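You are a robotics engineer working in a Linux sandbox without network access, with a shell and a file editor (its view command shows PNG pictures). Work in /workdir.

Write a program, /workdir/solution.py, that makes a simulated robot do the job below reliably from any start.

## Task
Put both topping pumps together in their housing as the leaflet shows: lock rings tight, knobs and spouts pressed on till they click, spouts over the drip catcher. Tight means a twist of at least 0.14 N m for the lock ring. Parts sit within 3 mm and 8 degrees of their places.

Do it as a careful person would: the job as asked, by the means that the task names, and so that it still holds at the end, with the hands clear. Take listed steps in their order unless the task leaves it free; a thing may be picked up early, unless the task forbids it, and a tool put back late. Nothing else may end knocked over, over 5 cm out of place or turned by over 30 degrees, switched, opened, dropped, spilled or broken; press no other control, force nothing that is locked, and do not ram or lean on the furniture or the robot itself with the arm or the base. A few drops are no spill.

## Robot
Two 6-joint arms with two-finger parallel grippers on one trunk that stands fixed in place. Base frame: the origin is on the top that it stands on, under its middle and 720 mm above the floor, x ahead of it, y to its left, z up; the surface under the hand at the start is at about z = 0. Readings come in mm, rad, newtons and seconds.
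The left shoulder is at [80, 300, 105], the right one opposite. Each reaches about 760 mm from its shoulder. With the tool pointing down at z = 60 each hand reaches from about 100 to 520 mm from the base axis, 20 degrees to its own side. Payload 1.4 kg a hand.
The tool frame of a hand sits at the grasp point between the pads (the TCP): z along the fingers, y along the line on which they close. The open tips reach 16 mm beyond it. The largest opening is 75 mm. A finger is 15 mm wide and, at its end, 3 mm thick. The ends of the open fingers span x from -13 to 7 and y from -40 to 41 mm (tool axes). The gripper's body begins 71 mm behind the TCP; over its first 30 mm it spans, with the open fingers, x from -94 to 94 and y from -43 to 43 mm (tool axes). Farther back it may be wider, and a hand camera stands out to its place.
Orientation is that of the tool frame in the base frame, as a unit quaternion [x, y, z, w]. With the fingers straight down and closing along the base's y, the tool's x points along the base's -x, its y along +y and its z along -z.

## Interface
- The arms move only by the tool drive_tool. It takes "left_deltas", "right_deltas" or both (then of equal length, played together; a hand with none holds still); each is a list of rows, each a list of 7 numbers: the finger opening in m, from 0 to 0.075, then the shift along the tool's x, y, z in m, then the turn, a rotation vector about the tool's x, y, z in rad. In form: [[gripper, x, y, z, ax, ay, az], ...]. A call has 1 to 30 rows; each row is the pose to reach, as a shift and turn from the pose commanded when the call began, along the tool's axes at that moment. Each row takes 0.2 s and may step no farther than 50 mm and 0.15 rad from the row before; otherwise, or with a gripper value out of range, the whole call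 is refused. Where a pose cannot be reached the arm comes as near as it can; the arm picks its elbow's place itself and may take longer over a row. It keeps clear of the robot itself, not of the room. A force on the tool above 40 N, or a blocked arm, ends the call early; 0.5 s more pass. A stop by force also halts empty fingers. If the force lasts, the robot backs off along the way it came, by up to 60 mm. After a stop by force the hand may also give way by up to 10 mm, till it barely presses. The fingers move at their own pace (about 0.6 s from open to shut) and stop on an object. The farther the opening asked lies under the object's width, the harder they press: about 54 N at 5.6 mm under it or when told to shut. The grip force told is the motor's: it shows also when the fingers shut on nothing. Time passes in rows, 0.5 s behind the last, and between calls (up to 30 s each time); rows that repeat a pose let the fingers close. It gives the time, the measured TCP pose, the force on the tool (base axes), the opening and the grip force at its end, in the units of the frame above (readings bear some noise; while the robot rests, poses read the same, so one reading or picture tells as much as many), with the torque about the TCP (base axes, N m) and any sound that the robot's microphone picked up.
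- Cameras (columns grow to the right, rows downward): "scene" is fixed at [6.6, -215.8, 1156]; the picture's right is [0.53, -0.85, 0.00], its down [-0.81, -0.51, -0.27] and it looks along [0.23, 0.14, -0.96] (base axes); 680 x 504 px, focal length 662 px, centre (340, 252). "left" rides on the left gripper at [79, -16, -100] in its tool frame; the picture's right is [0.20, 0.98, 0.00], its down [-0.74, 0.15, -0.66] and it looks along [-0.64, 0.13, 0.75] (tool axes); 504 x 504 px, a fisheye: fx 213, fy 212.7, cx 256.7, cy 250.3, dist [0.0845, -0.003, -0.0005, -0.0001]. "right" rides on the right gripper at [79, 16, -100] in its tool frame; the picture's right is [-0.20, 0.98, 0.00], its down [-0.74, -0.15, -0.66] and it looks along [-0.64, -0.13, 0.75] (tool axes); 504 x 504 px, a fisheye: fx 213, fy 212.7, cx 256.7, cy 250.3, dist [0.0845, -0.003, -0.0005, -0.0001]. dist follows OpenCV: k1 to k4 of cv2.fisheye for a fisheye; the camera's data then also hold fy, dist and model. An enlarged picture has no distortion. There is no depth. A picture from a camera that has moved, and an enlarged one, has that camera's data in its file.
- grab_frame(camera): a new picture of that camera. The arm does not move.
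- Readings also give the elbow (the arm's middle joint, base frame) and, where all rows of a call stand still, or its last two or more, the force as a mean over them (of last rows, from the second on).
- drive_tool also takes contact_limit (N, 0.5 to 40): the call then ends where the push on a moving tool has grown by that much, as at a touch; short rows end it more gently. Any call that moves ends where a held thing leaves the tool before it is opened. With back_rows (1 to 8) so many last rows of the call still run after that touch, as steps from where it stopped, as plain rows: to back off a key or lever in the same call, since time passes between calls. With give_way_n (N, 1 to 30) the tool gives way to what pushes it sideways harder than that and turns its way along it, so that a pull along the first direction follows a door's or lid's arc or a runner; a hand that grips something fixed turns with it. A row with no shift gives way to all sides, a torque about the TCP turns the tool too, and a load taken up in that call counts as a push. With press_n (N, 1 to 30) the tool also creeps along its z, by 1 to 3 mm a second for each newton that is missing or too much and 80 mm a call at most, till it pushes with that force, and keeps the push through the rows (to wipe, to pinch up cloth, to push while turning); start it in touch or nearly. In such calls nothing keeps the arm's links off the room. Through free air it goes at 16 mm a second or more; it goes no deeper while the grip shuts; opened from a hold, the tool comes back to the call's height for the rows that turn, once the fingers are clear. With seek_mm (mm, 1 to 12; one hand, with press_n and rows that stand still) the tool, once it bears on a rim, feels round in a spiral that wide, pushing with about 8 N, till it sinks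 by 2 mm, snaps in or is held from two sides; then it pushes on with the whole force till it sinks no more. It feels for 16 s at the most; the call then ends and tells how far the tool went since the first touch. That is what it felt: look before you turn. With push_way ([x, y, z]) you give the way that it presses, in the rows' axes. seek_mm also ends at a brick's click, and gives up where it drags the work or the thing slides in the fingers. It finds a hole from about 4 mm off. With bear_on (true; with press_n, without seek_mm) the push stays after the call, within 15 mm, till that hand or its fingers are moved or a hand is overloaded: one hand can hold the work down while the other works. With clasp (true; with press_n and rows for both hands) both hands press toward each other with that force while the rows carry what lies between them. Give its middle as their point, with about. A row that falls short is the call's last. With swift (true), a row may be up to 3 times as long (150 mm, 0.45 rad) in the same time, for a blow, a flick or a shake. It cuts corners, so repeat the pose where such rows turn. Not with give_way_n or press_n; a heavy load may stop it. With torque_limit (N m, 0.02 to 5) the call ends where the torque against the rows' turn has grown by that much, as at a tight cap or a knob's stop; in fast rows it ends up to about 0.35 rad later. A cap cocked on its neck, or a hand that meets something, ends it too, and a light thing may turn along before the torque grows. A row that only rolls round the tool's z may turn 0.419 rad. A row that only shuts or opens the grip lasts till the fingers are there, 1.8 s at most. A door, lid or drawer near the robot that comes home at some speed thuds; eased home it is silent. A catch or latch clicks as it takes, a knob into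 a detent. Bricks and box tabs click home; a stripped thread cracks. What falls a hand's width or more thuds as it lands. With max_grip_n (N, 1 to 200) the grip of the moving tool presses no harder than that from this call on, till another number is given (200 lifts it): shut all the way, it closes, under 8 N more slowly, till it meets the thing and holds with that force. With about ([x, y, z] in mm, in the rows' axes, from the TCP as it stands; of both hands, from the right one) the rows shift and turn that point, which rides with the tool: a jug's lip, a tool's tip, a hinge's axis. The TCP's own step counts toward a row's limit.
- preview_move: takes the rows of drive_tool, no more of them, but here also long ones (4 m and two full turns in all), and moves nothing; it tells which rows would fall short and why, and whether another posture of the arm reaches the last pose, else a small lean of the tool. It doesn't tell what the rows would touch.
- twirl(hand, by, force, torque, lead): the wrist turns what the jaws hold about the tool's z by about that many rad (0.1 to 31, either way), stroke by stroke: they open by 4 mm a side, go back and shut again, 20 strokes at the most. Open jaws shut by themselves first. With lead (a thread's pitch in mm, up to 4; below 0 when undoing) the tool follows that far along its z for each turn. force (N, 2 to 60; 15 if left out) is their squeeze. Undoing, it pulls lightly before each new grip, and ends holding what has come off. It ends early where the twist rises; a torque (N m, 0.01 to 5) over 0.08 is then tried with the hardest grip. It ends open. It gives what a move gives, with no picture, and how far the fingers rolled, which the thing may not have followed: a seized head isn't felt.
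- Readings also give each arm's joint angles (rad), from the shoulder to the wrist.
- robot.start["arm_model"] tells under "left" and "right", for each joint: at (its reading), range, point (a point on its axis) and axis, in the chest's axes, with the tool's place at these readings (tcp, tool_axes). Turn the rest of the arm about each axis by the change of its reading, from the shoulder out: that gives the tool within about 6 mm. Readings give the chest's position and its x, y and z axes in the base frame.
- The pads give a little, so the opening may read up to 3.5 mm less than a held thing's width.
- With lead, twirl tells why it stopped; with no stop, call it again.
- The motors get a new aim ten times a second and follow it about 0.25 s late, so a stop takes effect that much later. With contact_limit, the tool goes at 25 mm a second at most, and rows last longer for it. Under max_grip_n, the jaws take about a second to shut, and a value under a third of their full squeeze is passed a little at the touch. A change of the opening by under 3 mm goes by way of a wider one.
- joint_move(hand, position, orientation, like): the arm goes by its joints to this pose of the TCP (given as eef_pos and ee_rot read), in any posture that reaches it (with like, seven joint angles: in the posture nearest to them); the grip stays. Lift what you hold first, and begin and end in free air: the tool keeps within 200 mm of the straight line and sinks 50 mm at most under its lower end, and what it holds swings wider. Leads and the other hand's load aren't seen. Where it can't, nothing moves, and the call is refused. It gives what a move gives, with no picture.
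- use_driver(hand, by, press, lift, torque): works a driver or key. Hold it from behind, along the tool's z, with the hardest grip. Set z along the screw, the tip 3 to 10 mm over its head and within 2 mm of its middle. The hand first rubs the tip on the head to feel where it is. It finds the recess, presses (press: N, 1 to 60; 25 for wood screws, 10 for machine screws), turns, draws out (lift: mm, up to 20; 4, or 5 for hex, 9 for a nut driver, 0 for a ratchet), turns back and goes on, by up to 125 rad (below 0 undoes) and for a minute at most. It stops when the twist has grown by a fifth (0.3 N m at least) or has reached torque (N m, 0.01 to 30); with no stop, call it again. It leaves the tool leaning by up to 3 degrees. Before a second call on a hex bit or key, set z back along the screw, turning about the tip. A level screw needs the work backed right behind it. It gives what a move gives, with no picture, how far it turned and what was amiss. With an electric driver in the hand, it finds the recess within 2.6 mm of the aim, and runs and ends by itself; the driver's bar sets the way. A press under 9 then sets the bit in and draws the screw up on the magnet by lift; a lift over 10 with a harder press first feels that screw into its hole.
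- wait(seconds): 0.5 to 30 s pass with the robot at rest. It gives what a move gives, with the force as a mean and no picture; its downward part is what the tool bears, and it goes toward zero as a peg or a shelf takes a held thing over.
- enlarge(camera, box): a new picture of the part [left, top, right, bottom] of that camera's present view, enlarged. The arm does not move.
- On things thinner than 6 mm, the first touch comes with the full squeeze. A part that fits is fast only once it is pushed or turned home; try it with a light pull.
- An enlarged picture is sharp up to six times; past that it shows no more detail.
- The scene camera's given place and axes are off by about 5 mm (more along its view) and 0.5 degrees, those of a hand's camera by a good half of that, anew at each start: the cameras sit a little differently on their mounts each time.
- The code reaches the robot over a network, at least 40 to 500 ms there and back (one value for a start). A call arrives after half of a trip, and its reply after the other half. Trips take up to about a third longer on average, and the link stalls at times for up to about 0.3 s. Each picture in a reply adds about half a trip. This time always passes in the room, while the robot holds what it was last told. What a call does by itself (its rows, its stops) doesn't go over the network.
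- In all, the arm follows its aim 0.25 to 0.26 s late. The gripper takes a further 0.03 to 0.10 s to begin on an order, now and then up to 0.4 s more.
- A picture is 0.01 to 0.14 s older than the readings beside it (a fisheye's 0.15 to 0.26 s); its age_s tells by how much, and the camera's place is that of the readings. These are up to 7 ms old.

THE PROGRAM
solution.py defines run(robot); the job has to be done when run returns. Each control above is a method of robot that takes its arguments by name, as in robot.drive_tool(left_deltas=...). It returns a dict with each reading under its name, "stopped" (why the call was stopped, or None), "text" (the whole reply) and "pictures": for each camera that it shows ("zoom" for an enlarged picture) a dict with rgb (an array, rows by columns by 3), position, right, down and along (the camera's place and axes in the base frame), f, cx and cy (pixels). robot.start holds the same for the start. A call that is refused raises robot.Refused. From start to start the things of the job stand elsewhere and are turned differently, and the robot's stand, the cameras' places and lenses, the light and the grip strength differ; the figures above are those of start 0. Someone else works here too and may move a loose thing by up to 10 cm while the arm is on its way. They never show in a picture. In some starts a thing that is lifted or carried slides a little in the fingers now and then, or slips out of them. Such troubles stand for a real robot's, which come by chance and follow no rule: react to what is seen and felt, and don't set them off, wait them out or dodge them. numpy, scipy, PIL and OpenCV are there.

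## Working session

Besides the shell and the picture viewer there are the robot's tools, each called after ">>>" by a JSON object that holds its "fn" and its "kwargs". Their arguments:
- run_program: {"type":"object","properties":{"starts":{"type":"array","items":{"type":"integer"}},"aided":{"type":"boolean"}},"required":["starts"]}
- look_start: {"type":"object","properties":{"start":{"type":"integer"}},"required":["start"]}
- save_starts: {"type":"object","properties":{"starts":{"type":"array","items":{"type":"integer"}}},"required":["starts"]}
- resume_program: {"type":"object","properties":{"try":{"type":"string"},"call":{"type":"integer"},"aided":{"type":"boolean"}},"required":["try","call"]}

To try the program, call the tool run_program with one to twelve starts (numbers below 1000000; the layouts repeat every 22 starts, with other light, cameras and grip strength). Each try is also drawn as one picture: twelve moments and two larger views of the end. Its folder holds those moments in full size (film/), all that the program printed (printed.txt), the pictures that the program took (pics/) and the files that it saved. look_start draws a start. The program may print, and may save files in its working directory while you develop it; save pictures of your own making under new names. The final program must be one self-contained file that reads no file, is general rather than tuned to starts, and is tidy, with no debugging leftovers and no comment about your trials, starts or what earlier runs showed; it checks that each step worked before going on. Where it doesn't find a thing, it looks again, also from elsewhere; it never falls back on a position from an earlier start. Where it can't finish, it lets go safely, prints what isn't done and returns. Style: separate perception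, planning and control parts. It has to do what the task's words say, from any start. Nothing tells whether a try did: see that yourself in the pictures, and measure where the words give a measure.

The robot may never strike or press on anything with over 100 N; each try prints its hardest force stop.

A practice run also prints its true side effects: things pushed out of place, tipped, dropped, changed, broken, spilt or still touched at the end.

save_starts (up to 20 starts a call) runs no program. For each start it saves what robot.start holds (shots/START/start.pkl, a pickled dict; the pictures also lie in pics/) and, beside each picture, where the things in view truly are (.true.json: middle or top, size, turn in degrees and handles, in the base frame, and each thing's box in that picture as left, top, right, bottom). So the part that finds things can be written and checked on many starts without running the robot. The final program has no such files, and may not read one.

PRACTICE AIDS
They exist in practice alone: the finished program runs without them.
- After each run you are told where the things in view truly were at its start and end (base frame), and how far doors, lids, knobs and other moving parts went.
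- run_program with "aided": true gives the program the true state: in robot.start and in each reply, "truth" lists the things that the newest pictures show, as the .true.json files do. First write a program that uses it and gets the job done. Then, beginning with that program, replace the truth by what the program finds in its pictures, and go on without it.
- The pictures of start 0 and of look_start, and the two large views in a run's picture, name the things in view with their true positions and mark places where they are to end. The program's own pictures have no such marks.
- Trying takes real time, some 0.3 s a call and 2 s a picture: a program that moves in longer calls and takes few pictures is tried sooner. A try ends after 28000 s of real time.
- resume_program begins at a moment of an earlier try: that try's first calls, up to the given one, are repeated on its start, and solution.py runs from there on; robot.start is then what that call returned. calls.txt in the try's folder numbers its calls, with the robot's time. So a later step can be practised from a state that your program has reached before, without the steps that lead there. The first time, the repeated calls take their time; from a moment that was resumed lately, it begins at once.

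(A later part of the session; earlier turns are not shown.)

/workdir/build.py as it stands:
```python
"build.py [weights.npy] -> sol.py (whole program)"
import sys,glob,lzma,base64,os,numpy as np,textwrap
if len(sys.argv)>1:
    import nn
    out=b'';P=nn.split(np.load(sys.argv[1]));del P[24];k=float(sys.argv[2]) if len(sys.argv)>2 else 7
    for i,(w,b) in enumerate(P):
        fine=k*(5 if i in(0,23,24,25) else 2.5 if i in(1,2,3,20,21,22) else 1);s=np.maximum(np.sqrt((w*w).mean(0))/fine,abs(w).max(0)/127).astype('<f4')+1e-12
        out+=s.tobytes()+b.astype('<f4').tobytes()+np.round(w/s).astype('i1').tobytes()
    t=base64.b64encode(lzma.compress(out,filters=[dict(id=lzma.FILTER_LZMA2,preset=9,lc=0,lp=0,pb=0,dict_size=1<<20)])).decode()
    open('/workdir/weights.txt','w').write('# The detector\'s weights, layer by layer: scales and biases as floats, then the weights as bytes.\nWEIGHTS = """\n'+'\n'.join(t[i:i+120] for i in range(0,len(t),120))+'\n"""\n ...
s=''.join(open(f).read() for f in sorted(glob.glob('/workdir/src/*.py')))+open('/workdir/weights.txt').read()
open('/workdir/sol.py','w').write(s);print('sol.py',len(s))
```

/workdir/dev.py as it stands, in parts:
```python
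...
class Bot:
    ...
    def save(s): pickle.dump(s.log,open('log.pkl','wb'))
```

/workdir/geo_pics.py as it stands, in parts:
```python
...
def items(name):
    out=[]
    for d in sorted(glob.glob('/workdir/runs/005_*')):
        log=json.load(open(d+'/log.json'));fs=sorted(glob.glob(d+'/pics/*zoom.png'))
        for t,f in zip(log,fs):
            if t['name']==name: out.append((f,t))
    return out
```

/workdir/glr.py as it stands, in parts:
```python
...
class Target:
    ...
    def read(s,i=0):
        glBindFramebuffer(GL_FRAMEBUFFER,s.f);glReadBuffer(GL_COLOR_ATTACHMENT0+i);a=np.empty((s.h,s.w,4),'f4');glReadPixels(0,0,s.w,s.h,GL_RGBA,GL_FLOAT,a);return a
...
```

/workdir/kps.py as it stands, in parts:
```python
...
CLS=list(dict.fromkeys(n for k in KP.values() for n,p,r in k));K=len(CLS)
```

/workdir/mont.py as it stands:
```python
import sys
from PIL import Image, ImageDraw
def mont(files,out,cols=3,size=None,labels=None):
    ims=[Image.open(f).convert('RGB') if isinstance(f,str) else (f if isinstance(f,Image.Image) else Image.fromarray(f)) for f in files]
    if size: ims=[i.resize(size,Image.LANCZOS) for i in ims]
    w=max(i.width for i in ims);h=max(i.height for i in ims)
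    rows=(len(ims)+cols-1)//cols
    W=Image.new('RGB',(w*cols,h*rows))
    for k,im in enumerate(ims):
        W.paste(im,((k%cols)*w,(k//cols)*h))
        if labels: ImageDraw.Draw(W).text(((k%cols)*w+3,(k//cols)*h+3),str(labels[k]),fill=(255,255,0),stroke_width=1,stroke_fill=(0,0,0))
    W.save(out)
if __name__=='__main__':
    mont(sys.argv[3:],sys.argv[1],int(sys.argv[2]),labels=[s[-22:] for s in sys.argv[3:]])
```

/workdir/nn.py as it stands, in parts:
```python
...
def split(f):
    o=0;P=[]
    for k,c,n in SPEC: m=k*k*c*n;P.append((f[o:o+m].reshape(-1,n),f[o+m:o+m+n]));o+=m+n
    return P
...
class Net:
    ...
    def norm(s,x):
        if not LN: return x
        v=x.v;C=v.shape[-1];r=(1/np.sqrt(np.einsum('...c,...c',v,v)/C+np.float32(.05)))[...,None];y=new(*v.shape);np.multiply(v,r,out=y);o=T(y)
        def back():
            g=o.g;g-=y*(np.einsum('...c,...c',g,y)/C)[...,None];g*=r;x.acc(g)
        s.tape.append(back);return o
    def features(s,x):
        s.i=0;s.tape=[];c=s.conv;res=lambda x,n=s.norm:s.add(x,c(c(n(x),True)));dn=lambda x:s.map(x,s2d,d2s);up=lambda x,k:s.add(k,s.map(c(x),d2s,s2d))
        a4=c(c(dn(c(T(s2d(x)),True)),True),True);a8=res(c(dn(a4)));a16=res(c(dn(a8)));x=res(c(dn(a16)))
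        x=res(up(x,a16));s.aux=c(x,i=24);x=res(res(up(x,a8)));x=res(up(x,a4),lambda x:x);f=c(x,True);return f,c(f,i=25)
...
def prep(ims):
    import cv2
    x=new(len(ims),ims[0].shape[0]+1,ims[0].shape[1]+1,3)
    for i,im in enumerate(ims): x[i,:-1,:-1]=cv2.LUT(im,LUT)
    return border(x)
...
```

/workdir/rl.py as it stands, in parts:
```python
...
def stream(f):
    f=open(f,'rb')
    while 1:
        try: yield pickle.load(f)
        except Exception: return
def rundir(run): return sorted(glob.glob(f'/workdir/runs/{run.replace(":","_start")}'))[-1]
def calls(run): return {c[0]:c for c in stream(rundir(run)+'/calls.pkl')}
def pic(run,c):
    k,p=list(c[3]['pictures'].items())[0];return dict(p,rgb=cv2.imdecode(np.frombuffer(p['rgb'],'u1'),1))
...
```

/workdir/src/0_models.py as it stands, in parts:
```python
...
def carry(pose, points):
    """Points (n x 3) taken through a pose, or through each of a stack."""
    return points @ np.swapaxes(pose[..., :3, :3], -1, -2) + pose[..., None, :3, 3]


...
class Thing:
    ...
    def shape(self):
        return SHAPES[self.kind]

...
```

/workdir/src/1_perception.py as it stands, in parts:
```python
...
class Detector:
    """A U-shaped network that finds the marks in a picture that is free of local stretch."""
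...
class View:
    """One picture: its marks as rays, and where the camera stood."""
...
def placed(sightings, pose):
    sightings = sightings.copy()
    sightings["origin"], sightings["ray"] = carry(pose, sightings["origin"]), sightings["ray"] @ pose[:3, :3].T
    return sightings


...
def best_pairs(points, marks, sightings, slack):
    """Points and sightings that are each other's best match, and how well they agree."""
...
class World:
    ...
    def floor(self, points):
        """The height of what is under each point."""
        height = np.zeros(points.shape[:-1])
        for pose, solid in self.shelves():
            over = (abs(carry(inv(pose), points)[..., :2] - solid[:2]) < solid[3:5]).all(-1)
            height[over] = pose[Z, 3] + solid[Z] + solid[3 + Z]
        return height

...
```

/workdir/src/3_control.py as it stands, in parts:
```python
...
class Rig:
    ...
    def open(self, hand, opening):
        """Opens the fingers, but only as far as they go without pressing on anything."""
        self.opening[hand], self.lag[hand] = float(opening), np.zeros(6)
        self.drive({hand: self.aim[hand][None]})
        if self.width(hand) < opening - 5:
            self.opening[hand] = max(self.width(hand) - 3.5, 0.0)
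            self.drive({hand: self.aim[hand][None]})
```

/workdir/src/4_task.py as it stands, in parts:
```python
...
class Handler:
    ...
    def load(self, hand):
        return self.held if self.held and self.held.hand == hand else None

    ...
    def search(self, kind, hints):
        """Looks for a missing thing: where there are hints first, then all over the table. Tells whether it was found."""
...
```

```bash
cd /workdir; sed -n 334,416p runs/023_start139/log.txt | cut -c1-190; sed -n 80,140p harness.py | cut -c1-260
```

```text
 216  293.8  plan <spring left from [377. 490.  43.] to [236. 128. 117.] w23.5 g[ 0.  0. 58.] gz[ 0.3  0.  -0.9] tilt 20/20> 1.3s
 216  293.8  post_watcher left _ [236.2 128.5 139.5]
 216  293.8   travel right [ 0.5  0.5  1.5  0.6 -1.1  1.1]
 217  297.6    . r 3  [339.1  62.  197. ] F [-1.2 -0.7 -0.4] T [0.01, 0.02, -0.01] w 30.7  
 217  297.6  take <spring left from [377. 490.  43.] to [236. 128. 117.] w23.5 g[ 0.  0. 58.] gz[ 0.3  0.  -0.9] tilt 20/20>
 217  297.6   approach <spring left from [377. 490.  43.] to [236. 128. 117.] w23.5 g[ 0.  0. 58.] gz[ 0.3  0.  -0.9] tilt 20/20>
 217  297.6    travel left [ 0.5  0.2  1.6  1.  -0.1 -0.3]
 218  300.3     . l 10  [363.7 470.8 115.5] F [-0.5  0.   0.1] T [-0.03, 0.03, 0.01] w 50.7  
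 218  300.3    look left _
 219  300.3    seen ['l13'] plunger [-0.  -3.  -0.2] 0/0
 220  302.4    . l 6  [380.1 489.2  65.9] F [ 0.5 -0.1 -0.4] T [-0.03, 0.03, -0.01] w 50.7  
 220  302.4    look left
 221  302.4    seen ['l8'] plunger [-0.  -3.  -0.2] 0/0
 222  304.0    . l 3  [378.7 487.6  63.4] F [1.3 0.  0.7] T [-0.01, 0.07, -0.01] w 50.7  
 222  304.0    look left
 223  304.0    seen ['l7'] catcher [ 0.7 -2.8 -0.7] 0/0
 224  307.2   . l 1 {'max_grip_n': 20} [379.  487.6  63.2] F [0.5 0.2 0.2] T [-0.04, 0.02, -0.03] w 22.7  
 225  308.9   . l 5  [377.9 486.  102.6] F [-0.5  0.2 -1.4] T [0.02, -0.01, 0.01] w 22.6  
 225  308.9  put_in spring <spring left from [377. 490.  43.] to [236. 128. 117.] w23.5 g[ 0.  0. 58.] gz[ 0.3  0.  -0.9] tilt 20/20> -1
 225  308.9   travel left [-0.7 -0.2  1.7  1.4  0.   0. ]
 226  313.1    . l 18  [240.8 137.9 206.3] F [-0.5  0.2 -0.3] T [0.0, 0.04, -0.01] w 22.6  
 226  313.1   insert <spring left from [377. 490.  43.] to [236. 128. 117.] w23.5 g[ 0.  0. 58.] gz[ 0.3  0.  -0.9] tilt 20/20> 32 0 5
 226  313.1    lower <spring left from [377. 490.  43.] to [236. 128. 117.] w23.5 g[ 0.  0. 58.] gz[ 0.3  0.  -0.9] tilt 20/20> 32 0 _
 226  313.1     align <spring left from [377. 490.  43.] to [236. 128. 117.] w23.5 g[ 0.  0. 58.] gz[ 0.3  0.  -0.9] tilt 20/20> 32
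 226  313.1      look left [236.2 128.5 139.4]
 230  313.1      seen ['s19', 'r24', 'l26', 'l42'] *spring [ 0.8  1.7 -0.3] 3/1; brown knob [ 0.2  3.1 -0.1] 180/180
 231  315.9      . l 4  [240.4 134.5 204.9] F [ 1.   0.  -0.5] T [0.02, 0.01, -0.01] w 22.6  
 231  315.9      look left [236.3 128.7 139.9]
 235  315.9      seen ['s19', 'r24', 'l25', 'l42'] *spring [ 0.8  1.1 -0.9] 0/2; plunger [-0.2 -3.  -0.2] 0/0; brown knob [ 0.2  3.1 -0.1] 180/180
 236  319.4     . l 7  [239.9 136.  186.3] F [ 0.5 -0.5 -0.3] T [0.01, 0.02, 0.02] w 22.6  
 237  320.8     . l 4  [240.1 135.9 174.3] F [ 0.7 -1.8  0.6] T [-0.01, -0.01, -0.03] w 22.6  
 237  320.8    -> lower -0.26411580395861733
 237  320.8   let_go spring
 238  321.9    . l 2  [240.4 135.9 172.9] F [-1.3 -0.4 -0.2] T [0.01, -0.01, 0.0] w 22.6  
 239  322.9    . l 1  [240.8 136.2 172.8] F [ 0.3 -0.2 -0. ] T [-0.02, -0.01, 0.0] w 50.7  heard: thud
 239  322.9   back_off left
 240  324.7    . l 6  [226.4 150.8 222.4] F [ 0.4 -0.9  0. ] T [-0.01, -0.01, 0.0] w 50.7  
 240  324.7   look left [235.9 128.7 140. ]
 243  324.7   seen ['s19', 'r28', 'l42'] brown knob [-0.   3.2 -0.1] 180/180
 243  324.7   check_seat spring -1 _
 243  324.7   check_seat body -1 _
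 243  324.7 make_move
 243  324.7  plan <spring left from [244.  37.  44.] to [234. 233. 118.] w23.5 g[ 0.  0. 58.] gz[ 0.3  0.  -0.9] tilt 20/20> 0.5s
 243  324.7  post_watcher left _ [234.3 233.4 139.6]
 243  324.7   travel right [ 0.4  0.5  1.1  1.1 -1.   1.6]
 244  328.5    . r 7  [398.   42.3 259.6] F [-1.6 -0.7 -0.3] T [0.0, 0.01, 0.02] w 30.7  
 244  328.5  take <spring left from [244.  37.  44.] to [234. 233. 118.] w23.5 g[ 0.  0. 58.] gz[ 0.3  0.  -0.9] tilt 20/20>
 244  328.5   approach <spring left from [244.  37.  44.] to [234. 233. 118.] w23.5 g[ 0.  0. 58.] gz[ 0.3  0.  -0.9] tilt 20/20>
 244  328.5    travel left [-0.9 -0.   1.9  1.  -0.  -0.2]
 245  330.3     . l 6  [236.9  58.4 118. ] F [ 0.8 -0.2  0.4] T [-0.01, 0.02, -0.02] w 50.7  
 245  330.3    look left _
 246  330.3    seen ['l30'] brown knob [-0.   3.3 -0.1] 180/180
 246  330.3    look left [243.7  37.1  44. ]
 250  330.3    seen ['s14', 'r14', 'l12', 'l29'] plunger [-0.3 -3.  -0.3] 0/0; brown knob [-0.   3.3 -0.1] 180/180
 251  333.8    . l 6  [248.9  45.4  66.4] F [-0.2  0.1  0.6] T [0.01, 0.02, 0.0] w 50.7  
 251  333.8    look left
 252  333.8    seen ['l20'] brown knob [-0.1  3.3 -0.1] 180/180
 253  337.1   . l 1 {'max_grip_n': 20} [248.8  45.8  64.6] F [-0.1  0.2 -0.1] T [0.01, 0.0, -0.01] w 22.9  
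 254  339.3   . l 5  [249.7  46.1 108. ] F [ 0.  -1.2 -0.2] T [0.01, 0.04, 0.02] w 22.2  
 254  339.3  put_in spring <spring left from [243.  37.  44.] to [234. 233. 118.] w23.5 g[ 0.  0. 58.] gz[ 0.3  0.  -0.9] tilt 20/20> 1
 254  339.3   travel left [-0.3 -0.4  1.8  1.4 -0.  -0.1]
 255  342.7    . l 13  [242.8 233.6 204.9] F [ 0.2 -0.8  1.4] T [-0.06, -0.05, 0.0] w 22.2  
 255  342.7   insert <spring left from [243.  37.  44.] to [234. 233. 118.] w23.5 g[ 0.  0. 58.] gz[ 0.3  0.  -0.9] tilt 20/20> 32 0 5
 255  342.7    lower <spring left from [243.  37.  44.] to [234. 233. 118.] w23.5 g[ 0.  0. 58.] gz[ 0.3  0.  -0.9] tilt 20/20> 32 0 _
 255  342.7     align <spring left from [243.  37.  44.] to [234. 233. 118.] w23.5 g[ 0.  0. 58.] gz[ 0.3  0.  -0.9] tilt 20/20> 32
 255  342.7      look left [234.4 233.4 139.7]
 259  342.7      seen ['s11', 'r21', 'l21', 'l36'] *spring [-8.1  5.1 24.1] 8/22; plunger [-0.2 -3.  -0.2] 0/0; brown knob [-0.   3.2 -0.1] 180/180
 260  345.6      . l 5  [235.9 236.9 203.8] F [-0.9  0.4 -1.3] T [-0.05, -0.08, 0.02] w 22.2  
 260  345.6      look left [234.3 233.5 139.9]
 264  345.6      seen ['s12', 'r21', 'l20', 'l42'] *spring [-13.2   4.9  22.4] 2/33; plunger [-0.2 -3.1 -0.2] 0/0; brown knob [-0.   3.2 -0. ] 180/180
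 265  349.2     . l 8  [232.4 238.  188. ] F [ 0.8 -0.7  2.5] T [0.03, -0.01, 0.04] w 22.2  
 266  350.6     . l 4  [232.8 237.1 175.6] F [ 1.1 -0.1  1.7] T [-0.03, -0.05, 0.04] w 22.2  
 266  350.6    -> lower 2.86282745055874
 266  350.6   let_go spring
 267  351.7    . l 2  [233.4 236.7 175.1] F [-1.1  0.   0.3] T [0.0, 0.01, -0.02] w 22.2  
 268  352.7    . l 1  [233.4 236.9 175.1] F [-0.1  0.2  0.4] T [-0.04, 0.0, -0.03] w 51.2  
 268  352.7   back_off left
 269  354.1    . l 4  [228.7 238.9 200. ] F [-0.1 -0.1 -0.6] T [-0.01, -0.01, 0.0] w 51.2  
 269  354.1   look left [234.1 233.6 140. ]
 272  354.1   seen ['s11', 'r20', 'l44'] plunger [-0.2 -3.1 -0.2] 0/0; brown knob [0.  3.3 0. ] 180/180
 272  354.1   check_seat spring 1 _
 272  354.1   check_seat body 1 _
 272  354.1 make_move
        if isinstance(r,(bool,np.bool_,float,str)) and r is not True: log('->',name,r)
        return r
    setattr(cls,name,g)
def dump_view(world,v):
    pickle.dump(dict(call=v.call,cam=v.camera,pose=v.pose,n=sum(len(i) for i,j in v.matches.values()),opening=v.width,tools=v.tools,mount=world.cameras[v.camera].mount if v.camera!='scene' else None,
        things=[(t.kind,t.pose if t in world.things and t.since<=v.number and not t.hand else p,h,f) for t,p,h,f in v.snap]+[(t.kind,t.pose,None,t.fitted) for t in world.things if t.since<=v.number and all(t is not s[0] for s in v.snap)]),VF);VF.flush()
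def instrument():
    for n in 'travel back_off inspect search post_watcher take let_go align set_down put_in insert check_seat recover clear_hands press_home stroke lower approach slip_in hand_over'.split()+CFG.get('trace',[]): trace(Assembly,n)
    def snap(s,views):
        for v in views: v.snap=[(t,t.pose,t.hand,t.fitted) for t in s.world.things]
        log('seen',[f'{v.camera[0]}{sum(len(i) for i,j in v.matches.values())}' for v in views],errors(s.world,3))
    trace(Assembly,'look',after=snap)
    def done(s,r):
        if 'leaflet' in s.world.missing() and CFG.get('hack'):
            m=np.mean([t.middle for t in s.world.things if 'board' in t.kind],0);t=Thing('leaflet',shift(m[0]+260,m[1])@turn(Z,-PI/2),s.world.count);s.world.things.append(t);s.world.memory=s.world.memory.extended([t])
        log('survey',to_step(gauge(s.world))*[1,1,1,1e3,1e3,1e3],errors(s.world),'MISSING',s.world.missing());checkpoint(s)
        if CFG.get('until')=='survey': raise Stop
    trace(Assembly,'survey',after=done)
    trace(Assembly,'make_move',before=checkpoint);trace(Assembly,'tighten',before=checkpoint);trace(Assembly,'point_spout',before=checkpoint)
    for n in CFG.get('ck',[]): trace(Assembly,n,before=checkpoint)
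    f=Assembly.persist
    def persist(s,kind,*a):
        if kind==CFG.get('until'): raise Stop
        try: return f(s,kind,*a)
        except Setback:
            if not CFG.get('skip') or kind=='hands': raise
            log('SETBACK GIVEUP',kind);print('GIVEUP',kind)
            if len(a)>1: return
            st=next(filter(s.open_sides,STEPS));gone=s.open_sides(st);dead={st.kind}
            for x in STEPS:
                if x.base in dead or x.kind=='ring' and 'plunger' in dead: dead.add(x.kind)
                if x.kind in dead: x.sides=tuple(y for y in x.sides if y not in gone)
    Assembly.persist=persist
    if 'steps' in CFG: STEPS[:]=[replace(s,sides=tuple(x for x in s.sides if x in CFG.get('sides',(-1,0,1)))) for s in STEPS if s.kind in CFG['steps']]
    av=World.add_view
    def add_view(w,*a,**k):
        v=av(w,*a,**k);v.call=W.n;v.snap=[(t,t.pose,t.hand,t.fitted) for t in w.things if w.count>40];v.tools={h:(JOB.rig.joints(h),JOB.rig.width(h)) for h in HANDS};v.width=None if v.camera=='scene' else JOB.rig.width(v.camera);return v
    World.add_view=add_view
    rm=World.remember
    def remember(w,keep=0):
        for v in w.views[:len(w.views)-keep]*(len(w.views)>keep): dump_view(w,v)
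        rm(w,keep)
    World.remember=remember
    pm=sol.plan_move
    def plan(*a,**k):
        t0=time.process_time();m=pm(*a,**k);log('plan',show(m),f'{time.process_time()-t0:.1f}s');return m
    sol.plan_move=plan
class Stop(Exception): pass
def run(robot):
    global LOG,W,CFG,VF,JOB
    CFG=json.load(open('/workdir/cfg.json'));LOG=open('log.txt','w');VF=open('views.pkl','wb');instrument()
    if CFG.get('resume'):
        p='/workdir/runs/'+CFG['resume'];W=Wrap(robot,pickle.load(open(os.path.dirname(p)+'/calls.pkl','rb'))[3],int(p.split('/ck')[1][:-4]));JOB=job=load(p);job.rig.reading={**job.rig.reading,**robot.start};Assembly.survey=lambda s:None
    else: W=Wrap(robot);JOB=job=Assembly(W)
    if 'patience' in CFG: Assembly.PATIENCE=CFG['patience']
    try:
        if CFG.get('extra'): __import__(CFG['extra']).go(job,W,log)
        else: job.assemble()
    except Stop: pass
    except Exception: traceback.print_exc(file=LOG);print(traceback.format_exc().splitlines()[-1])
    try:
```

```bash
cd /workdir; cat rl.py | head -30 | cut -c1-250; for k in ball spring; do echo $k; grep -h -A2 "let_go $k" runs/02[13]_*/log.txt | grep " \. [lr] 1 " | awk '{print ($0 ~ /thud/) ? "T" : "-"}' | tr -d '\n'; echo; done
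```

```text
"loading of harness runs"
import os;os.environ.setdefault('OPENBLAS_NUM_THREADS','1')
import pickle,glob,numpy as np,cv2,sys
from PIL import Image
def stream(f):
    f=open(f,'rb')
    while 1:
        try: yield pickle.load(f)
        except Exception: return
def rundir(run): return sorted(glob.glob(f'/workdir/runs/{run.replace(":","_start")}'))[-1]
def calls(run): return {c[0]:c for c in stream(rundir(run)+'/calls.pkl')}
def pic(run,c):
    k,p=list(c[3]['pictures'].items())[0];return dict(p,rgb=cv2.imdecode(np.frombuffer(p['rgb'],'u1'),1))
def draw(p,det,v=None,s=1.4,names=False):
    import sol
    V=sol.View(0,'',p,det,None,None);im=cv2.resize(p['rgb'],None,fx=s,fy=s,interpolation=cv2.INTER_CUBIC);P=lambda p:tuple(np.round(((p+.5)*s-.5)*16).astype(int).tolist())
    for d,x in zip(V.seen,sol.pixels_of(p,V.seen['ray'])):
        cv2.circle(im,P(x),22,(0,255,0) if d['trust']>.5 else(255,160,0),-1,cv2.LINE_AA,4)
        if names: cv2.putText(im,str(d['mark']),tuple((x*s+2).astype(int).tolist()),0,.35,(255,0,0))
    for kind,pose,h,f in v['things'] if v else []:
        X=sol.carry(np.linalg.inv(v['pose'])@pose,sol.SHAPES[kind].marks)
        for x in sol.pixels_of(p,X[sol.in_picture(p,X)]): cv2.circle(im,P(x),64,(255,0,255),1,cv2.LINE_AA,4)
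    return im
if __name__=='__main__':
    "rl.py RUN call... [-n names] [-p plain] [-s=scale]"
    import sol;from mont import mont
    run=sys.argv[1];C=calls(run);V={v['call']:v for v in stream(rundir(run)+'/views.pkl')};det=sol.Detector();N=[min(k for k in C if k>=int(a) and C[k][1] in('grab_frame','enlarge')) for a in sys.argv[2:] if a[0]!='-']
    s=([float(a[3:]) for a in sys.argv if a[:3]=='-s=']+[1.2])[0]
    ims=[cv2.resize(pic(run,C[n])['rgb'],None,fx=s,fy=s,interpolation=cv2.INTER_CUBIC) if '-p' in sys.argv else draw(pic(run,C[n]),det,V.get(n),s,'-n' in sys.argv) for n in N]
    mont(ims,'/tmp/m.png',min(len(ims),2 if len(ims)==4 else 3),labels=N)
ball
TTTTTTTTTTTTTTTTTTTTTTT-
spring
---T---T----T------------
```

```bash
cd /workdir; python3 build.py ema_c.npy >/dev/null; cat > t_sup.py <<'EOF'
"support of held parts in align looks"
from rl import *
import sol,re
from sol import carry,SHAPES
det=sol.Detector();S={}
for run in sys.argv[1:]:
    C=calls(run);V={v['call']:v for v in stream(rundir(run)+'/views.pkl')};L=open(rundir(run)+'/log.txt').read().split('\n')
    for a,b in zip(L,L[1:]):
        if ' look ' in a and ' seen ' in b and '*' in b:
            n0,n1=int(a.split()[0]),int(b.split()[0]);kind=re.search(r'\*([a-z ]+) \[',b)
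            if not kind or n1-n0<3: continue
            kind=kind[1]
            if kind in('jar','body','catcher'): continue
            sup=0
            for n in range(n0+1,n1+1):
                if n not in V: continue
                v=V[n];seen=sol.placed(sol.View(0,'',pic(run,C[n]),det,None,None).seen,v['pose'])
                for k,T,h,f in v['things']:
                    if h: i,j,ag=sol.best_pairs(carry(T,SHAPES[k].marks),SHAPES[k].mark_ids,seen,1.5);s=np.zeros(len(SHAPES[k].marks));s[i]=ag*seen['trust'][j];sup=sup+s
            S.setdefault(kind,[]).append((run[4:],n1,sup))
for k,s in S.items():
    A=np.array([x[2] for x in s]);print(k,len(A),'pct 5/25/50',np.percentile(A,[5,25,50],axis=0).round(1).tolist(),'low:',[(s[i][0],s[i][1],A[i].round(1).tolist()) for i in np.argsort(A.sum(1))[:6]])
EOF
time python3 t_sup.py 023:133 023:137 023:139 023:148 023:144 023:151
```

```text
ball 16 pct 5/25/50 [[0.1], [0.4], [0.7]] low: [('148', 290, [0.1]), ('148', 265, [0.1]), ('148', 270, [0.1]), ('137', 158, [0.2]), ('139', 190, [0.4]), ('137', 163, [0.5])]
spring 36 pct 5/25/50 [[0.2, 0.1], [0.3, 0.6], [0.4, 0.9]] low: [('139', 259, [0.0, 0.0]), ('139', 264, [0.0, 0.0]), ('148', 338, [0.2, 0.4]), ('148', 311, [0.5, 0.1]), ('151', 530, [0.3, 0.4]), ('133', 287, [0.4, 0.5])]
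plunger 20 pct 5/25/50 [[0.0, 0.2], [0.0, 2.5], [0.0, 2.7]] low: [('144', 338, [0.2, 0.2]), ('144', 344, [0.6, 0.0]), ('137', 243, [0.0, 2.2]), ('139', 313, [0.0, 2.2]), ('148', 372, [0.0, 2.5]), ('144', 315, [0.0, 2.6])]
ring 40 pct 5/25/50 [[0.0, 0.0], [0.7, 0.1], [1.1, 0.2]] low: [('148', 460, [0.0, 0.0]), ('148', 430, [0.0, 0.2]), ('148', 435, [0.1, 0.2]), ('139', 332, [0.3, 0.0]), ('148', 469, [0.3, 0.2]), ('144', 413, [0.4, 0.1])]
brown knob 10 pct 5/25/50 [[0.0, 0.0], [0.1, 0.0], [0.2, 0.1]] low: [('139', 490, [0.0, 0.0]), ('151', 817, [0.1, 0.0]), ('151', 823, [0.1, 0.0]), ('139', 477, [0.2, 0.0]), ('133', 510, [0.2, 0.1]), ('144', 526, [0.3, 0.0])]
red knob 14 pct 5/25/50 [[0.2, 0.1], [0.7, 0.6], [1.5, 0.8]] low: [('139', 680, [0.0, 0.0]), ('139', 607, [0.5, 0.7]), ('139', 602, [0.3, 0.8]), ('139', 597, [0.4, 0.8]), ('133', 562, [1.4, 0.1]), ('133', 557, [1.5, 0.4])]
spout 18 pct 5/25/50 [[0.0, 0.0, 0.0, 0.1, 0.2], [0.0, 0.3, 0.1, 0.2, 0.8], [0.1, 0.7, 0.2, 0.6, 1.4]] low: [('144', 630, [0.0, 0.2, 0.0, 0.2, 0.1]), ('144', 610, [0.0, 0.0, 0.2, 0.2, 0.3]), ('144', 616, [0.0, 0.2, 0.3, 0.0, 0.3]), ('148', 631, [0.0, 0.0, 0.1, 0.2, 1.3]), ('148', 626, [0.0, 0.1, 0.0, 0.4, 1.1]), ('137', 552, [0.1, 0.3, 0.1, 0.4, 0.7])]
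real	2m23.050s
user	1m7.519s
sys	0m1.925s
```

```bash
cd /workdir; cat crop.py | cut -c1-220; python3 crop.py 023:148 ball 287 288 289 290; cp /tmp/m.png /tmp/a.png; python3 crop.py 023:148 ring 457 458 459 460; cp /tmp/m.png /tmp/b.png;  python3 crop.py 023:139 "brown knob" 474 475 476 477; cp /tmp/m.png /tmp/c.png; python3 crop.py 023:144 spout 607 608 609 610; python3 -c "
from PIL import Image;import numpy as np
I=[np.array(Image.open(f'/tmp/{k}.png')) for k in 'abcm'];print([i.shape for i in I]);Image.fromarray(np.vstack(I)).save('/tmp/m.png')"
```

```text
"crop.py RUN:START kind call...: crops round the held/nearest part of that kind with detections and the model's marks"
from rl import *
import sol
from sol import *
from mont import mont
det=Detector();ims=[];labs=[]
for a in sys.argv[1:]:
    if ':' in a: run=a;C=calls(run);V={v['call']:v for v in stream(rundir(run)+'/views.pkl')};continue
    if not a.isdigit(): kind=a;continue
    n=int(a);v=V[n];p=unstretched(pic(run,C[n]));W=View(0,'',p,det,None,None)
    k,pose,h,f=max((t for t in v['things'] if kind in t[0]),key=lambda t:(bool(t[2]),-norm((inv(v['pose'])@t[1])[:2,3])))
    x=carry(inv(v['pose'])@pose,SHAPES[k].middle[None])[0];c=pixels_of(p,x);s=norm(x)/p['f']*150/(SHAPES[k].radius+25);im=cv2.warpAffine(p['rgb'],np.c_[s*np.eye(2),170-s*c],(340,340),flags=cv2.INTER_CUBIC)
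    P=lambda q:tuple(np.round(((q-c)*s+170)).astype(int).tolist())
    for kk,pp,_,_ in v['things']:
        X=carry(inv(v['pose'])@pp,SHAPES[kk].marks)
        for q in pixels_of(p,X[in_picture(p,X)]): cv2.circle(im,P(q),5 if pp is pose else 3,(255,0,255) if pp is pose else (0,160,255),1,cv2.LINE_AA)
    for d,q in zip(W.seen,pixels_of(p,W.seen['ray'])): cv2.circle(im,P(q),1,(0,255,0),-1);cv2.putText(im,f"  {d['mark']}:{d['trust']*9.9:.0f}",P(q),0,.38,(255,0,0))
    ims.append(im);labs.append(f"{n} {v['cam']} {p['f']/norm(x):.1f}")
mont(ims,'/tmp/m.png',min(6,len(ims)) if len(ims)!=9 else 3,labels=labs)
[(340, 1360, 3), (340, 1360, 3), (340, 1360, 3), (340, 1360, 3)]Traceback (most recent call last):
  File "/workdir/crop.py", line 10, in <module>
    n=int(a);v=V[n];p=unstretched(pic(run,C[n]));W=View(0,'',p,det,None,None)
               ~^^^
KeyError: 457
Traceback (most recent call last):
  File "/workdir/crop.py", line 10, in <module>
    n=int(a);v=V[n];p=unstretched(pic(run,C[n]));W=View(0,'',p,det,None,None)
               ~^^^
KeyError: 607
```

View /tmp/m.png

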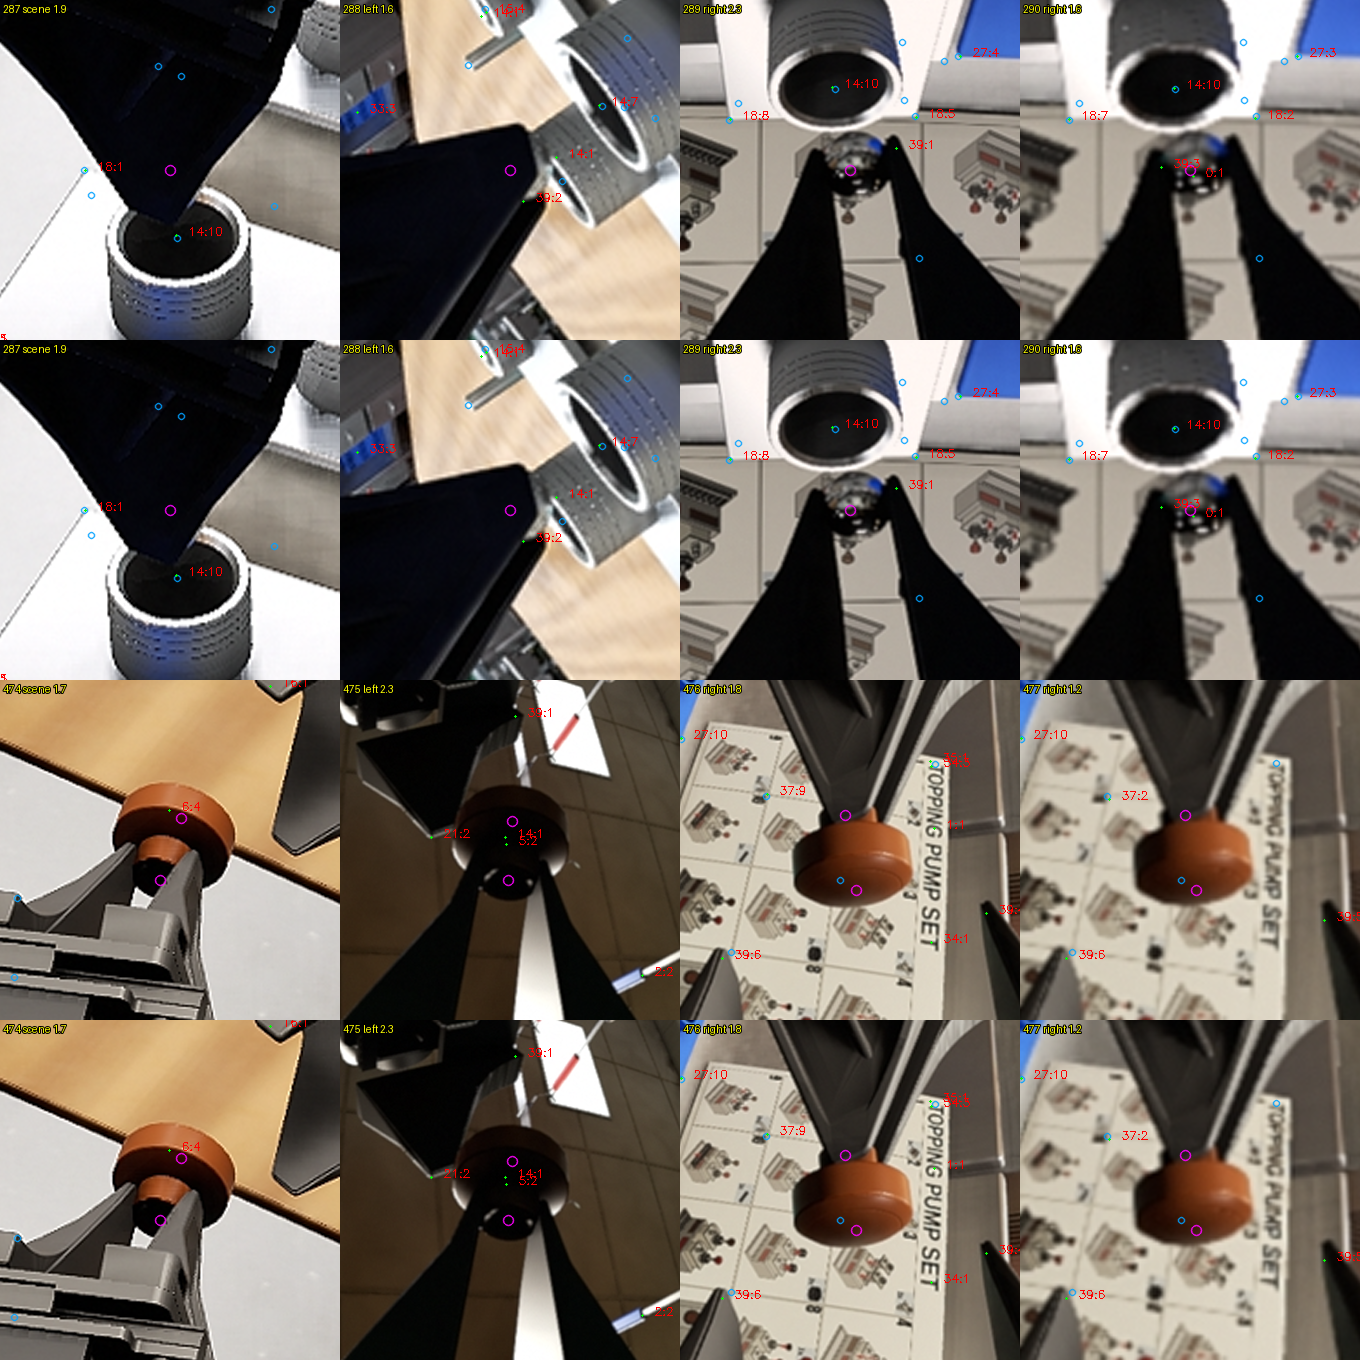

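```bash
cd /workdir; cat t_tta.py | cut -c1-260; cat evalnet.py | cut -c1-260; ls data | grep -v "^s\|^r"
```

```text
import sys,nn,numpy as np,pickle,cv2,glob
from kps import CLS
np.set_printoptions(suppress=True,precision=2,linewidth=200)
net=nn.Net(np.load(sys.argv[1]));d=[x for f in sorted(glob.glob('data/r023*'))[:4] for x in pickle.load(open(f,'rb'))[::9]]
def heat(im):
    H,W=im.shape[:2];f,h=net.features(nn.prep([cv2.copyMakeBorder(im,0,-H%32,0,-W%32,cv2.BORDER_REPLICATE)]));net.tape=[];return 1/(1+np.exp(-h.v[0,:H//4,:W//4,:16].clip(-30,30)))
def mass(p): return p[1:,1:]+p[1:,:-1]+p[:-1,1:]+p[:-1,:-1]
def sc(im,n): return cv2.resize(heat(cv2.resize(im,(n,n),interpolation=cv2.INTER_AREA if n<240 else cv2.INTER_CUBIC)),(60,60),interpolation=cv2.INTER_CUBIC).clip(0)*(n/240)**2
P={};N={};meta=[]
for j,L in d:
    im=cv2.imdecode(np.frombuffer(j,'u1'),1)[...,::-1].copy();G=L[(L[:,4]>0)&(L[:,0]<16)&(abs(L[:,1:3]-120)<100).all(1)]
    R=[np.rot90(heat(np.ascontiguousarray(np.rot90(im,k))),-k) for k in range(4)];s=sc(im,168)
    V={'plain':R[0],'rot2':(R[0]+R[1])/2,'rot4':np.mean(R,0),'small':s,'rot4+small':(np.sum(R,0)+2*s)/6}
    meta+=list(G[:,[0,3]])
    for k,p in V.items():
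        m=np.ascontiguousarray(mass(p));y,x,c=np.nonzero((m>.02)&(m==cv2.dilate(m,np.ones((3,3)))));D=np.c_[c,x*4+3.5,y*4+3.5,m[y,x,c]]
        for l in G: q=D[(D[:,0]==l[0])&(np.linalg.norm(D[:,1:3]-l[1:3],axis=1)<6)];P.setdefault(k,[]).append(q[:,3].max(initial=0))
        for q in D:
            l=L[L[:,0]==q[0]]
            if not((np.linalg.norm(l[:,1:3]-q[1:3],axis=1)<8-4*np.minimum(l[:,4],0)).any()): N.setdefault(k,[]).append(q[3])
meta=np.array(meta)
for k in P:
    p=np.array(P[k]);n=np.sort(N[k])[::-1];print(k,[(f'{n[int(f*len(d))]:.2f}',f'{(p>n[int(f*len(d))]).mean():.3f}') for f in (.1,.3,1,2)])
p=np.array(P['plain']);b=np.digitize(meta[:,1],[.5,.65,.9,1.4,2])
for i in range(16): print(f'{CLS[i]:12}',' '.join(f'{p[m].mean():.2f}/{np.array(P["small"])[m].mean():.2f}({m.sum():3})' if (m:=(meta[:,0]==i)&(b==k)).any() else ' '*14 for k in range(6)))
import sys,nn,numpy as np,pickle,cv2
from kps import CLS
net=nn.Net(np.load(sys.argv[1]));d=pickle.load(open('data/val.pkl','rb'))[::2];R=[];fp=0
for j,L in d:
    D=nn.detect(net,cv2.imdecode(np.frombuffer(j,'u1'),1)[...,::-1].copy(),.3)
    for l in L[(L[:,4]>0)&(L[:,3]<1.6)&(abs(L[:,1:3]-96)<88).all(1)]:
        m=D[D[:,0]==l[0]];e=np.linalg.norm(m[:,1:3]-l[1:3],axis=1);R.append((l[0],e.min() if len(e) else 99))
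    for m in D: l=L[L[:,0]==m[0]];fp+=not(np.linalg.norm(l[:,1:3]-m[1:3],axis=1)<6).any()
a=sum(nn.step(net,[cv2.imdecode(np.frombuffer(j,'u1'),1)[...,::-1].copy()],[L],train=False) for j,L in d);print((a[1]/a[0]).round(3),np.exp(a[2]/a[0]).round(3),(a[3]/a[0]).round(3),end=' ')
R=np.array(R);ok=R[:,1]<5;print('recall',ok.mean().round(3),'median',np.median(R[ok,1]).round(3),'fp/pic',fp/len(d))
if len(sys.argv)>2: print('; '.join(f"{c} {ok[R[:,0]==i].mean():.2f} {np.median(R[ok&(R[:,0]==i),1]):.2f}" for i,c in enumerate(CLS)))
log11
val.pkl
```

```bash
cd /workdir; cat > t_win.py <<'EOF'
import sys,nn,numpy as np,pickle,cv2,glob
from kps import CLS
np.set_printoptions(suppress=True,precision=2,linewidth=200)
net=nn.Net(np.load(sys.argv[1]));d=[x for f in sorted(glob.glob('data/r023*'))[:5] for x in pickle.load(open(f,'rb'))[::9]]
def heat(im):
    H,W=im.shape[:2];f,h=net.features(nn.prep([cv2.copyMakeBorder(im,0,-H%32,0,-W%32,cv2.BORDER_REPLICATE)]));net.tape=[];return np.ascontiguousarray(1/(1+np.exp(-h.v[0,:H//4,:W//4,:16].clip(-30,30))))
R=[];P={};N={}
for j,L in d:
    im=cv2.imdecode(np.frombuffer(j,'u1'),1)[...,::-1].copy();G=L[(L[:,4]>0)&(L[:,0]<16)&(abs(L[:,1:3]-120)<100).all(1)];p=heat(im)
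    for l in G:
        x,y=np.floor((l[1:3]-1.5)/4).astype(int);R.append([l[0],l[3]]+[p[y-r:y+2+r,x-r:x+2+r,int(l[0])].sum() for r in(0,1,2)])
    for k in(2,4,6):
        m=cv2.boxFilter(p,-1,(k,k),anchor=(k//2-1,k//2-1),normalize=False);y,x,c=np.nonzero((m>.02)&(m==cv2.dilate(m,np.ones((k+1,k+1)))));D=np.c_[c,x*4+3.5,y*4+3.5,m[y,x,c]]
        for l in G: q=D[(D[:,0]==l[0])&(np.linalg.norm(D[:,1:3]-l[1:3],axis=1)<8)];P.setdefault(k,[]).append(q[:,3].max(initial=0))
        for q in D:
            l=L[L[:,0]==q[0]]
            if not((np.linalg.norm(l[:,1:3]-q[1:3],axis=1)<10-4*np.minimum(l[:,4],0)).any()): N.setdefault(k,[]).append(q[3])
for k in P:
    p=np.array(P[k]);n=np.sort(N[k])[::-1];print(k,[(f'{n[int(f*len(d))]:.2f}',f'{(p>n[int(f*len(d))]).mean():.3f}') for f in (.1,.3,1)])
R=np.array(R);b=np.digitize(R[:,1],[.65,1.2])
for i in range(16): print(f'{CLS[i]:12}',*[f'{R[m,2:].mean(0)}({m.sum():3})' for k in range(3) if (m:=(R[:,0]==i)&(b==k)).any()])
EOF
time OPENBLAS_NUM_THREADS=1 python3 t_win.py ema_b.npy
```

```text
2 [('0.44', '0.634'), ('0.29', '0.716'), ('0.15', '0.805')]
4 [('0.65', '0.598'), ('0.43', '0.706'), ('0.21', '0.803')]
6 [('1.20', '0.136'), ('0.68', '0.548'), ('0.30', '0.690')]
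ball         [0.38 0.48 0.53]( 14) [0.78 1.   1.02](  6) [0.68 0.71 0.72]( 26)
spring end   [0.46 0.66 0.73]( 22) [0.68 0.86 0.89]( 23) [0.61 0.82 0.86]( 57)
rod tip      [0.44 0.49 0.5 ]( 34) [0.8 0.9 0.9]( 42) [0.43 0.47 0.48]( 29)
piston       [0.44 0.51 0.52]( 11) [0.49 0.56 0.58]( 17) [0.78 0.83 0.84]( 28)
ring top     [0.65 0.79 0.81]( 80) [0.72 0.83 0.84]( 77) [0.58 0.66 0.68]( 75)
ring foot    [0.27 0.58 0.74]( 73) [0.49 0.74 0.79]( 86) [0.56 0.7  0.72]( 81)
brown cap    [0.51 0.8  0.88]( 33) [0.71 0.84 0.86]( 23) [0.79 0.85 0.87]( 21)
knob foot    [0.33 0.64 0.77]( 63) [0.59 0.87 0.94]( 55) [0.64 0.8  0.84]( 71)
red cap      [0.53 0.85 0.95]( 26) [0.53 0.64 0.66]( 19) [0.7  0.79 0.81]( 43)
stub         [0.37 0.63 0.72]( 17) [0.83 1.04 1.08]( 20) [0.56 0.66 0.68]( 50)
collar       [0.39 0.71 0.83]( 61) [0.53 0.81 0.87]( 67) [0.61 0.72 0.73]( 81)
first bend   [0.46 0.79 0.88]( 72) [0.46 0.66 0.7 ]( 60) [0.56 0.65 0.67]( 79)
second bend  [0.3  0.51 0.57]( 43) [0.55 0.73 0.75]( 54) [0.43 0.49 0.51]( 63)
nozzle       [0.47 0.7  0.76]( 35) [0.58 0.75 0.79]( 51) [0.35 0.44 0.47]( 64)
neck         [0.72 0.93 0.98]( 97) [0.71 0.81 0.83]( 77) [0.31 0.44 0.48]( 43)
socket       [0.7  0.78 0.79](129) [0.73 0.83 0.86](140) [0.41 0.58 0.67]( 49)
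real	0m20.686s
user	0m10.008s
sys	0m0.113s
```

```bash
cd /workdir; n=$(grep -n "REFUSED\|SETBACK" runs/023_start153/log.txt | head -20 | cut -c1-170); echo "$n"; cat t_guard.py | cut -c1-200 | head -30
```

```text
317: 211  349.4    SETBACK the fingers didn't get round the ball
334: 214  373.5    SETBACK there is no clear way
357: 223  419.1   SETBACK the arm fell short
361: 224  420.1   SETBACK the arm fell short
365: 225  421.0   SETBACK the arm fell short
369: 226  422.0   SETBACK the arm fell short
373: 227  423.1   SETBACK the arm fell short
377: 228  424.0   SETBACK the arm fell short
378: 228  424.0 SETBACK GIVEUP ball
1012: 672 1148.7    SETBACK it didn't click
from rl import *
import sol;from sol import *
from t_goal import world_for
np.set_printoptions(suppress=True,precision=1,linewidth=200)
w=world_for(300,0,0,'jar')[0];w.things=[]
for run in sys.argv[1:]:
  for n,c in calls(run).items():
    for h in HANDS:
        if h+'_deltas' in c[2]:
            r=c[3];q=mirrored(h,np.delete(r[h+'_joint angles'],2)-[0,0,0,0,PI/2,0]);s=Space(w,h);b=s.balls(q,r[h+'_width'])[:-10];g=s.gaps(b);m=r.get(h+' hand out of reach, approached as far as the ar
            if m or g.min()<25: print(run,n,h,g.min().round(1),g.argmin(),b[g.argmin()],m or '')
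```

```bash
cd /workdir; sed -n 298,361p runs/023_start153/log.txt | cut -c1-330
```

```text
 199  305.5  take <ball left from [ 61. 182.   7.] to [368. 116. 148.] w16.0 g[-0.   0.  21.3] gz[ 0.  0. -1.] tilt 33/22>
 199  305.5   approach <ball left from [ 61. 182.   7.] to [368. 116. 148.] w16.0 g[-0.   0.  21.3] gz[ 0.  0. -1.] tilt 33/22>
 199  305.5    travel left [-1.4  0.3  2.   1.5  0.1  0.2]
 200  341.3     . l 16  [ 79.5 149.5  69.7] F [ 0.3  0.5 -0.9] T [-0.02, 0.01, -0.01] w 44.8  
 200  341.3    look left _
 201  341.3    seen ['l19'] catcher [-0.4 -2.9 -1.5] 0/0
 202  343.8    . l 6  [ 71.2 176.2  27.1] F [ 0.8 -4.5  5.5] T [-0.05, -0.12, -0.07] w 42.5  
 202  343.8    look left
 203  343.8    seen ['l10'] catcher [-0.4 -2.9 -1.6] 0/0
 204  345.6    . l 3  [ 70.8 176.4  26.8] F [ 0.9 -6.5  8.4] T [-0.05, -0.18, -0.15] w 42.5  
 204  345.6    look left
 205  345.6    seen ['l11'] catcher [-0.4 -2.9 -1.6] 0/0
 206  347.5    . l 3  [ 70.7 176.7  26.7] F [ 1.6 -8.3 10.3] T [-0.15, -0.22, -0.2] w 42.5  
 206  347.5    look left
 207  347.5    seen ['l11'] catcher [-0.4 -2.9 -1.5] 0/0
 207  347.5    back_off left
 208  349.4     . l 3  [ 71.2 176.4  27. ] F [ 0.2 -2.2  4.2] T [-0.09, -0.13, -0.08] w 42.5  
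 208  349.4    look left [ 61.2 182.2   7.4]
 211  349.4    seen ['s2', 'r0', 'l11'] catcher [-0.4 -2.9 -1.6] 0/0
 211  349.4    SETBACK the fingers didn't get round the ball
 211  349.4 recover
 211  349.4  back_off left
 212  352.3   . l 3  [ 70.  176.6  27.9] F [-0.7  1.8  1.7] T [0.0, -0.06, -0.01] w 42.5  
 212  352.3 make_move
 212  352.3  plan <ball right from [ 62. 182.   8.] to [368. 116. 148.] w16.0 g[-0.   0.  21.3] gz[ 0.  0. -1.] tilt 50/33> 5.6s
 212  352.3  post_watcher right _ [367.6 115.6 139.9]
 212  352.3   travel left [ 0.4 -0.2  1.8  1.1  1.   1. ]
 213  363.9    . l 25  [362.1 304.9 229.3] F [ 0.9 -0.2  0.7] T [-0.03, 0.02, 0.0] w 42.5  
 213  363.9  take <ball right from [ 62. 182.   8.] to [368. 116. 148.] w16.0 g[-0.   0.  21.3] gz[ 0.  0. -1.] tilt 50/33>
 213  363.9   approach <ball right from [ 62. 182.   8.] to [368. 116. 148.] w16.0 g[-0.   0.  21.3] gz[ 0.  0. -1.] tilt 50/33>
 213  363.9    travel right [ 1.4  0.2  2.   0.  -0.5 -0.2]
 213  363.9    -> travel False
 213  363.9    travel left [ 1.5  0.   1.   1.4 -0.  -0. ]
 214  373.5     . l 19  [ 83.  613.  337.6] F [-0.4 -1.3 -2.1] T [0.04, 0.01, -0.03] w 42.5  
 214  373.5    travel right [ 1.4  0.2  2.   0.  -0.5 -0.2]
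 214  373.5    -> travel False
 214  373.5    SETBACK there is no clear way
 214  373.5 recover
 214  373.5 make_move
 214  373.5  plan <ball left from [ 62. 182.   8.] to [368. 116. 148.] w16.0 g[-0.   0.  21.3] gz[ 0.  0. -1.] tilt 33/22> 9.7s
 214  373.5  post_watcher left _ [367.6 115.6 139.9]
 214  373.5   travel right [ 0.4  0.5  1.4  0.9 -0.9  1.1]
 214  373.5   -> travel False
 214  373.5   travel right [ 0.5  0.   1.2  1.3 -0.8 -1.9]
 215  403.7    . r 30  [345.  -46.3 324.4] F [ 1.9 -0.2  2.9] T [0.05, 0.01, 0.05] w 43.5  
 215  403.7  take <ball left from [ 62. 182.   8.] to [368. 116. 148.] w16.0 g[-0.   0.  21.3] gz[ 0.  0. -1.] tilt 33/22>
 215  403.7   approach <ball left from [ 62. 182.   8.] to [368. 116. 148.] w16.0 g[-0.   0.  21.3] gz[ 0.  0. -1.] tilt 33/22>
 215  403.7    travel left [-1.4  0.3  2.   1.5  0.1  0.2]
 216  410.5     . l 30  [ 79.2 149.5  70.2] F [ 0.5  2.7 -0.3] T [-0.05, -0.03, -0.04] w 42.5  
 216  410.5    look left _
 217  410.5    seen ['l21'] catcher [-0.4 -2.9 -1.6] 0/0
 218  412.9    . l 6  [ 69.6 177.6  27.3] F [ 0.8 -3.3  3.6] T [-0.1, -0.1, -0.08] w 42.5  
 218  412.9    look left
 219  412.9    seen ['l11'] catcher [-0.4 -2.9 -1.6] 0/0
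 220  414.7    . l 3  [ 69.4 177.7  27.1] F [ 0.9 -3.5  4.7] T [-0.03, -0.08, -0.09] w 42.5  
 220  414.7    look left
 221  414.7    seen ['l11'] ring [-0.3 -2.8  1.1] 5/0; catcher [-0.4 -2.9 -1.6] 0/0
 222  417.9   . l 1 {'max_grip_n': 20} [ 69.4 182.7  25. ] F [ 1.2 -2.2  3.5] T [-0.01, -0.04, 0.01] w 14.6  
 223  419.1   . l 4  [ 68.8 185.5  25. ] F [ 0.2 -0.9  2.1] T [0.03, 0.01, -0.02] w 14.6  left hand out of reach, approached as far as the arm can: row 2 (row 2: the arm would meet the robot's body; short by 8.0 mm and 0.0 rad)
 223  419.1   SETBACK the arm fell short
 223  419.1 recover
 223  419.1  back_off left
 224  420.1   . l 6  [ 68.8 185.5  25. ] F [ 0.9 -1.4  2.3] T [-0.02, -0.04, 0.02] w 14.6  left hand out of reach, approached as far as the arm can: row 1 (row 1: the arm would meet the robot's body; short by 7.0 mm and 0.0 rad)
 224  420.1   SETBACK the arm fell short
```

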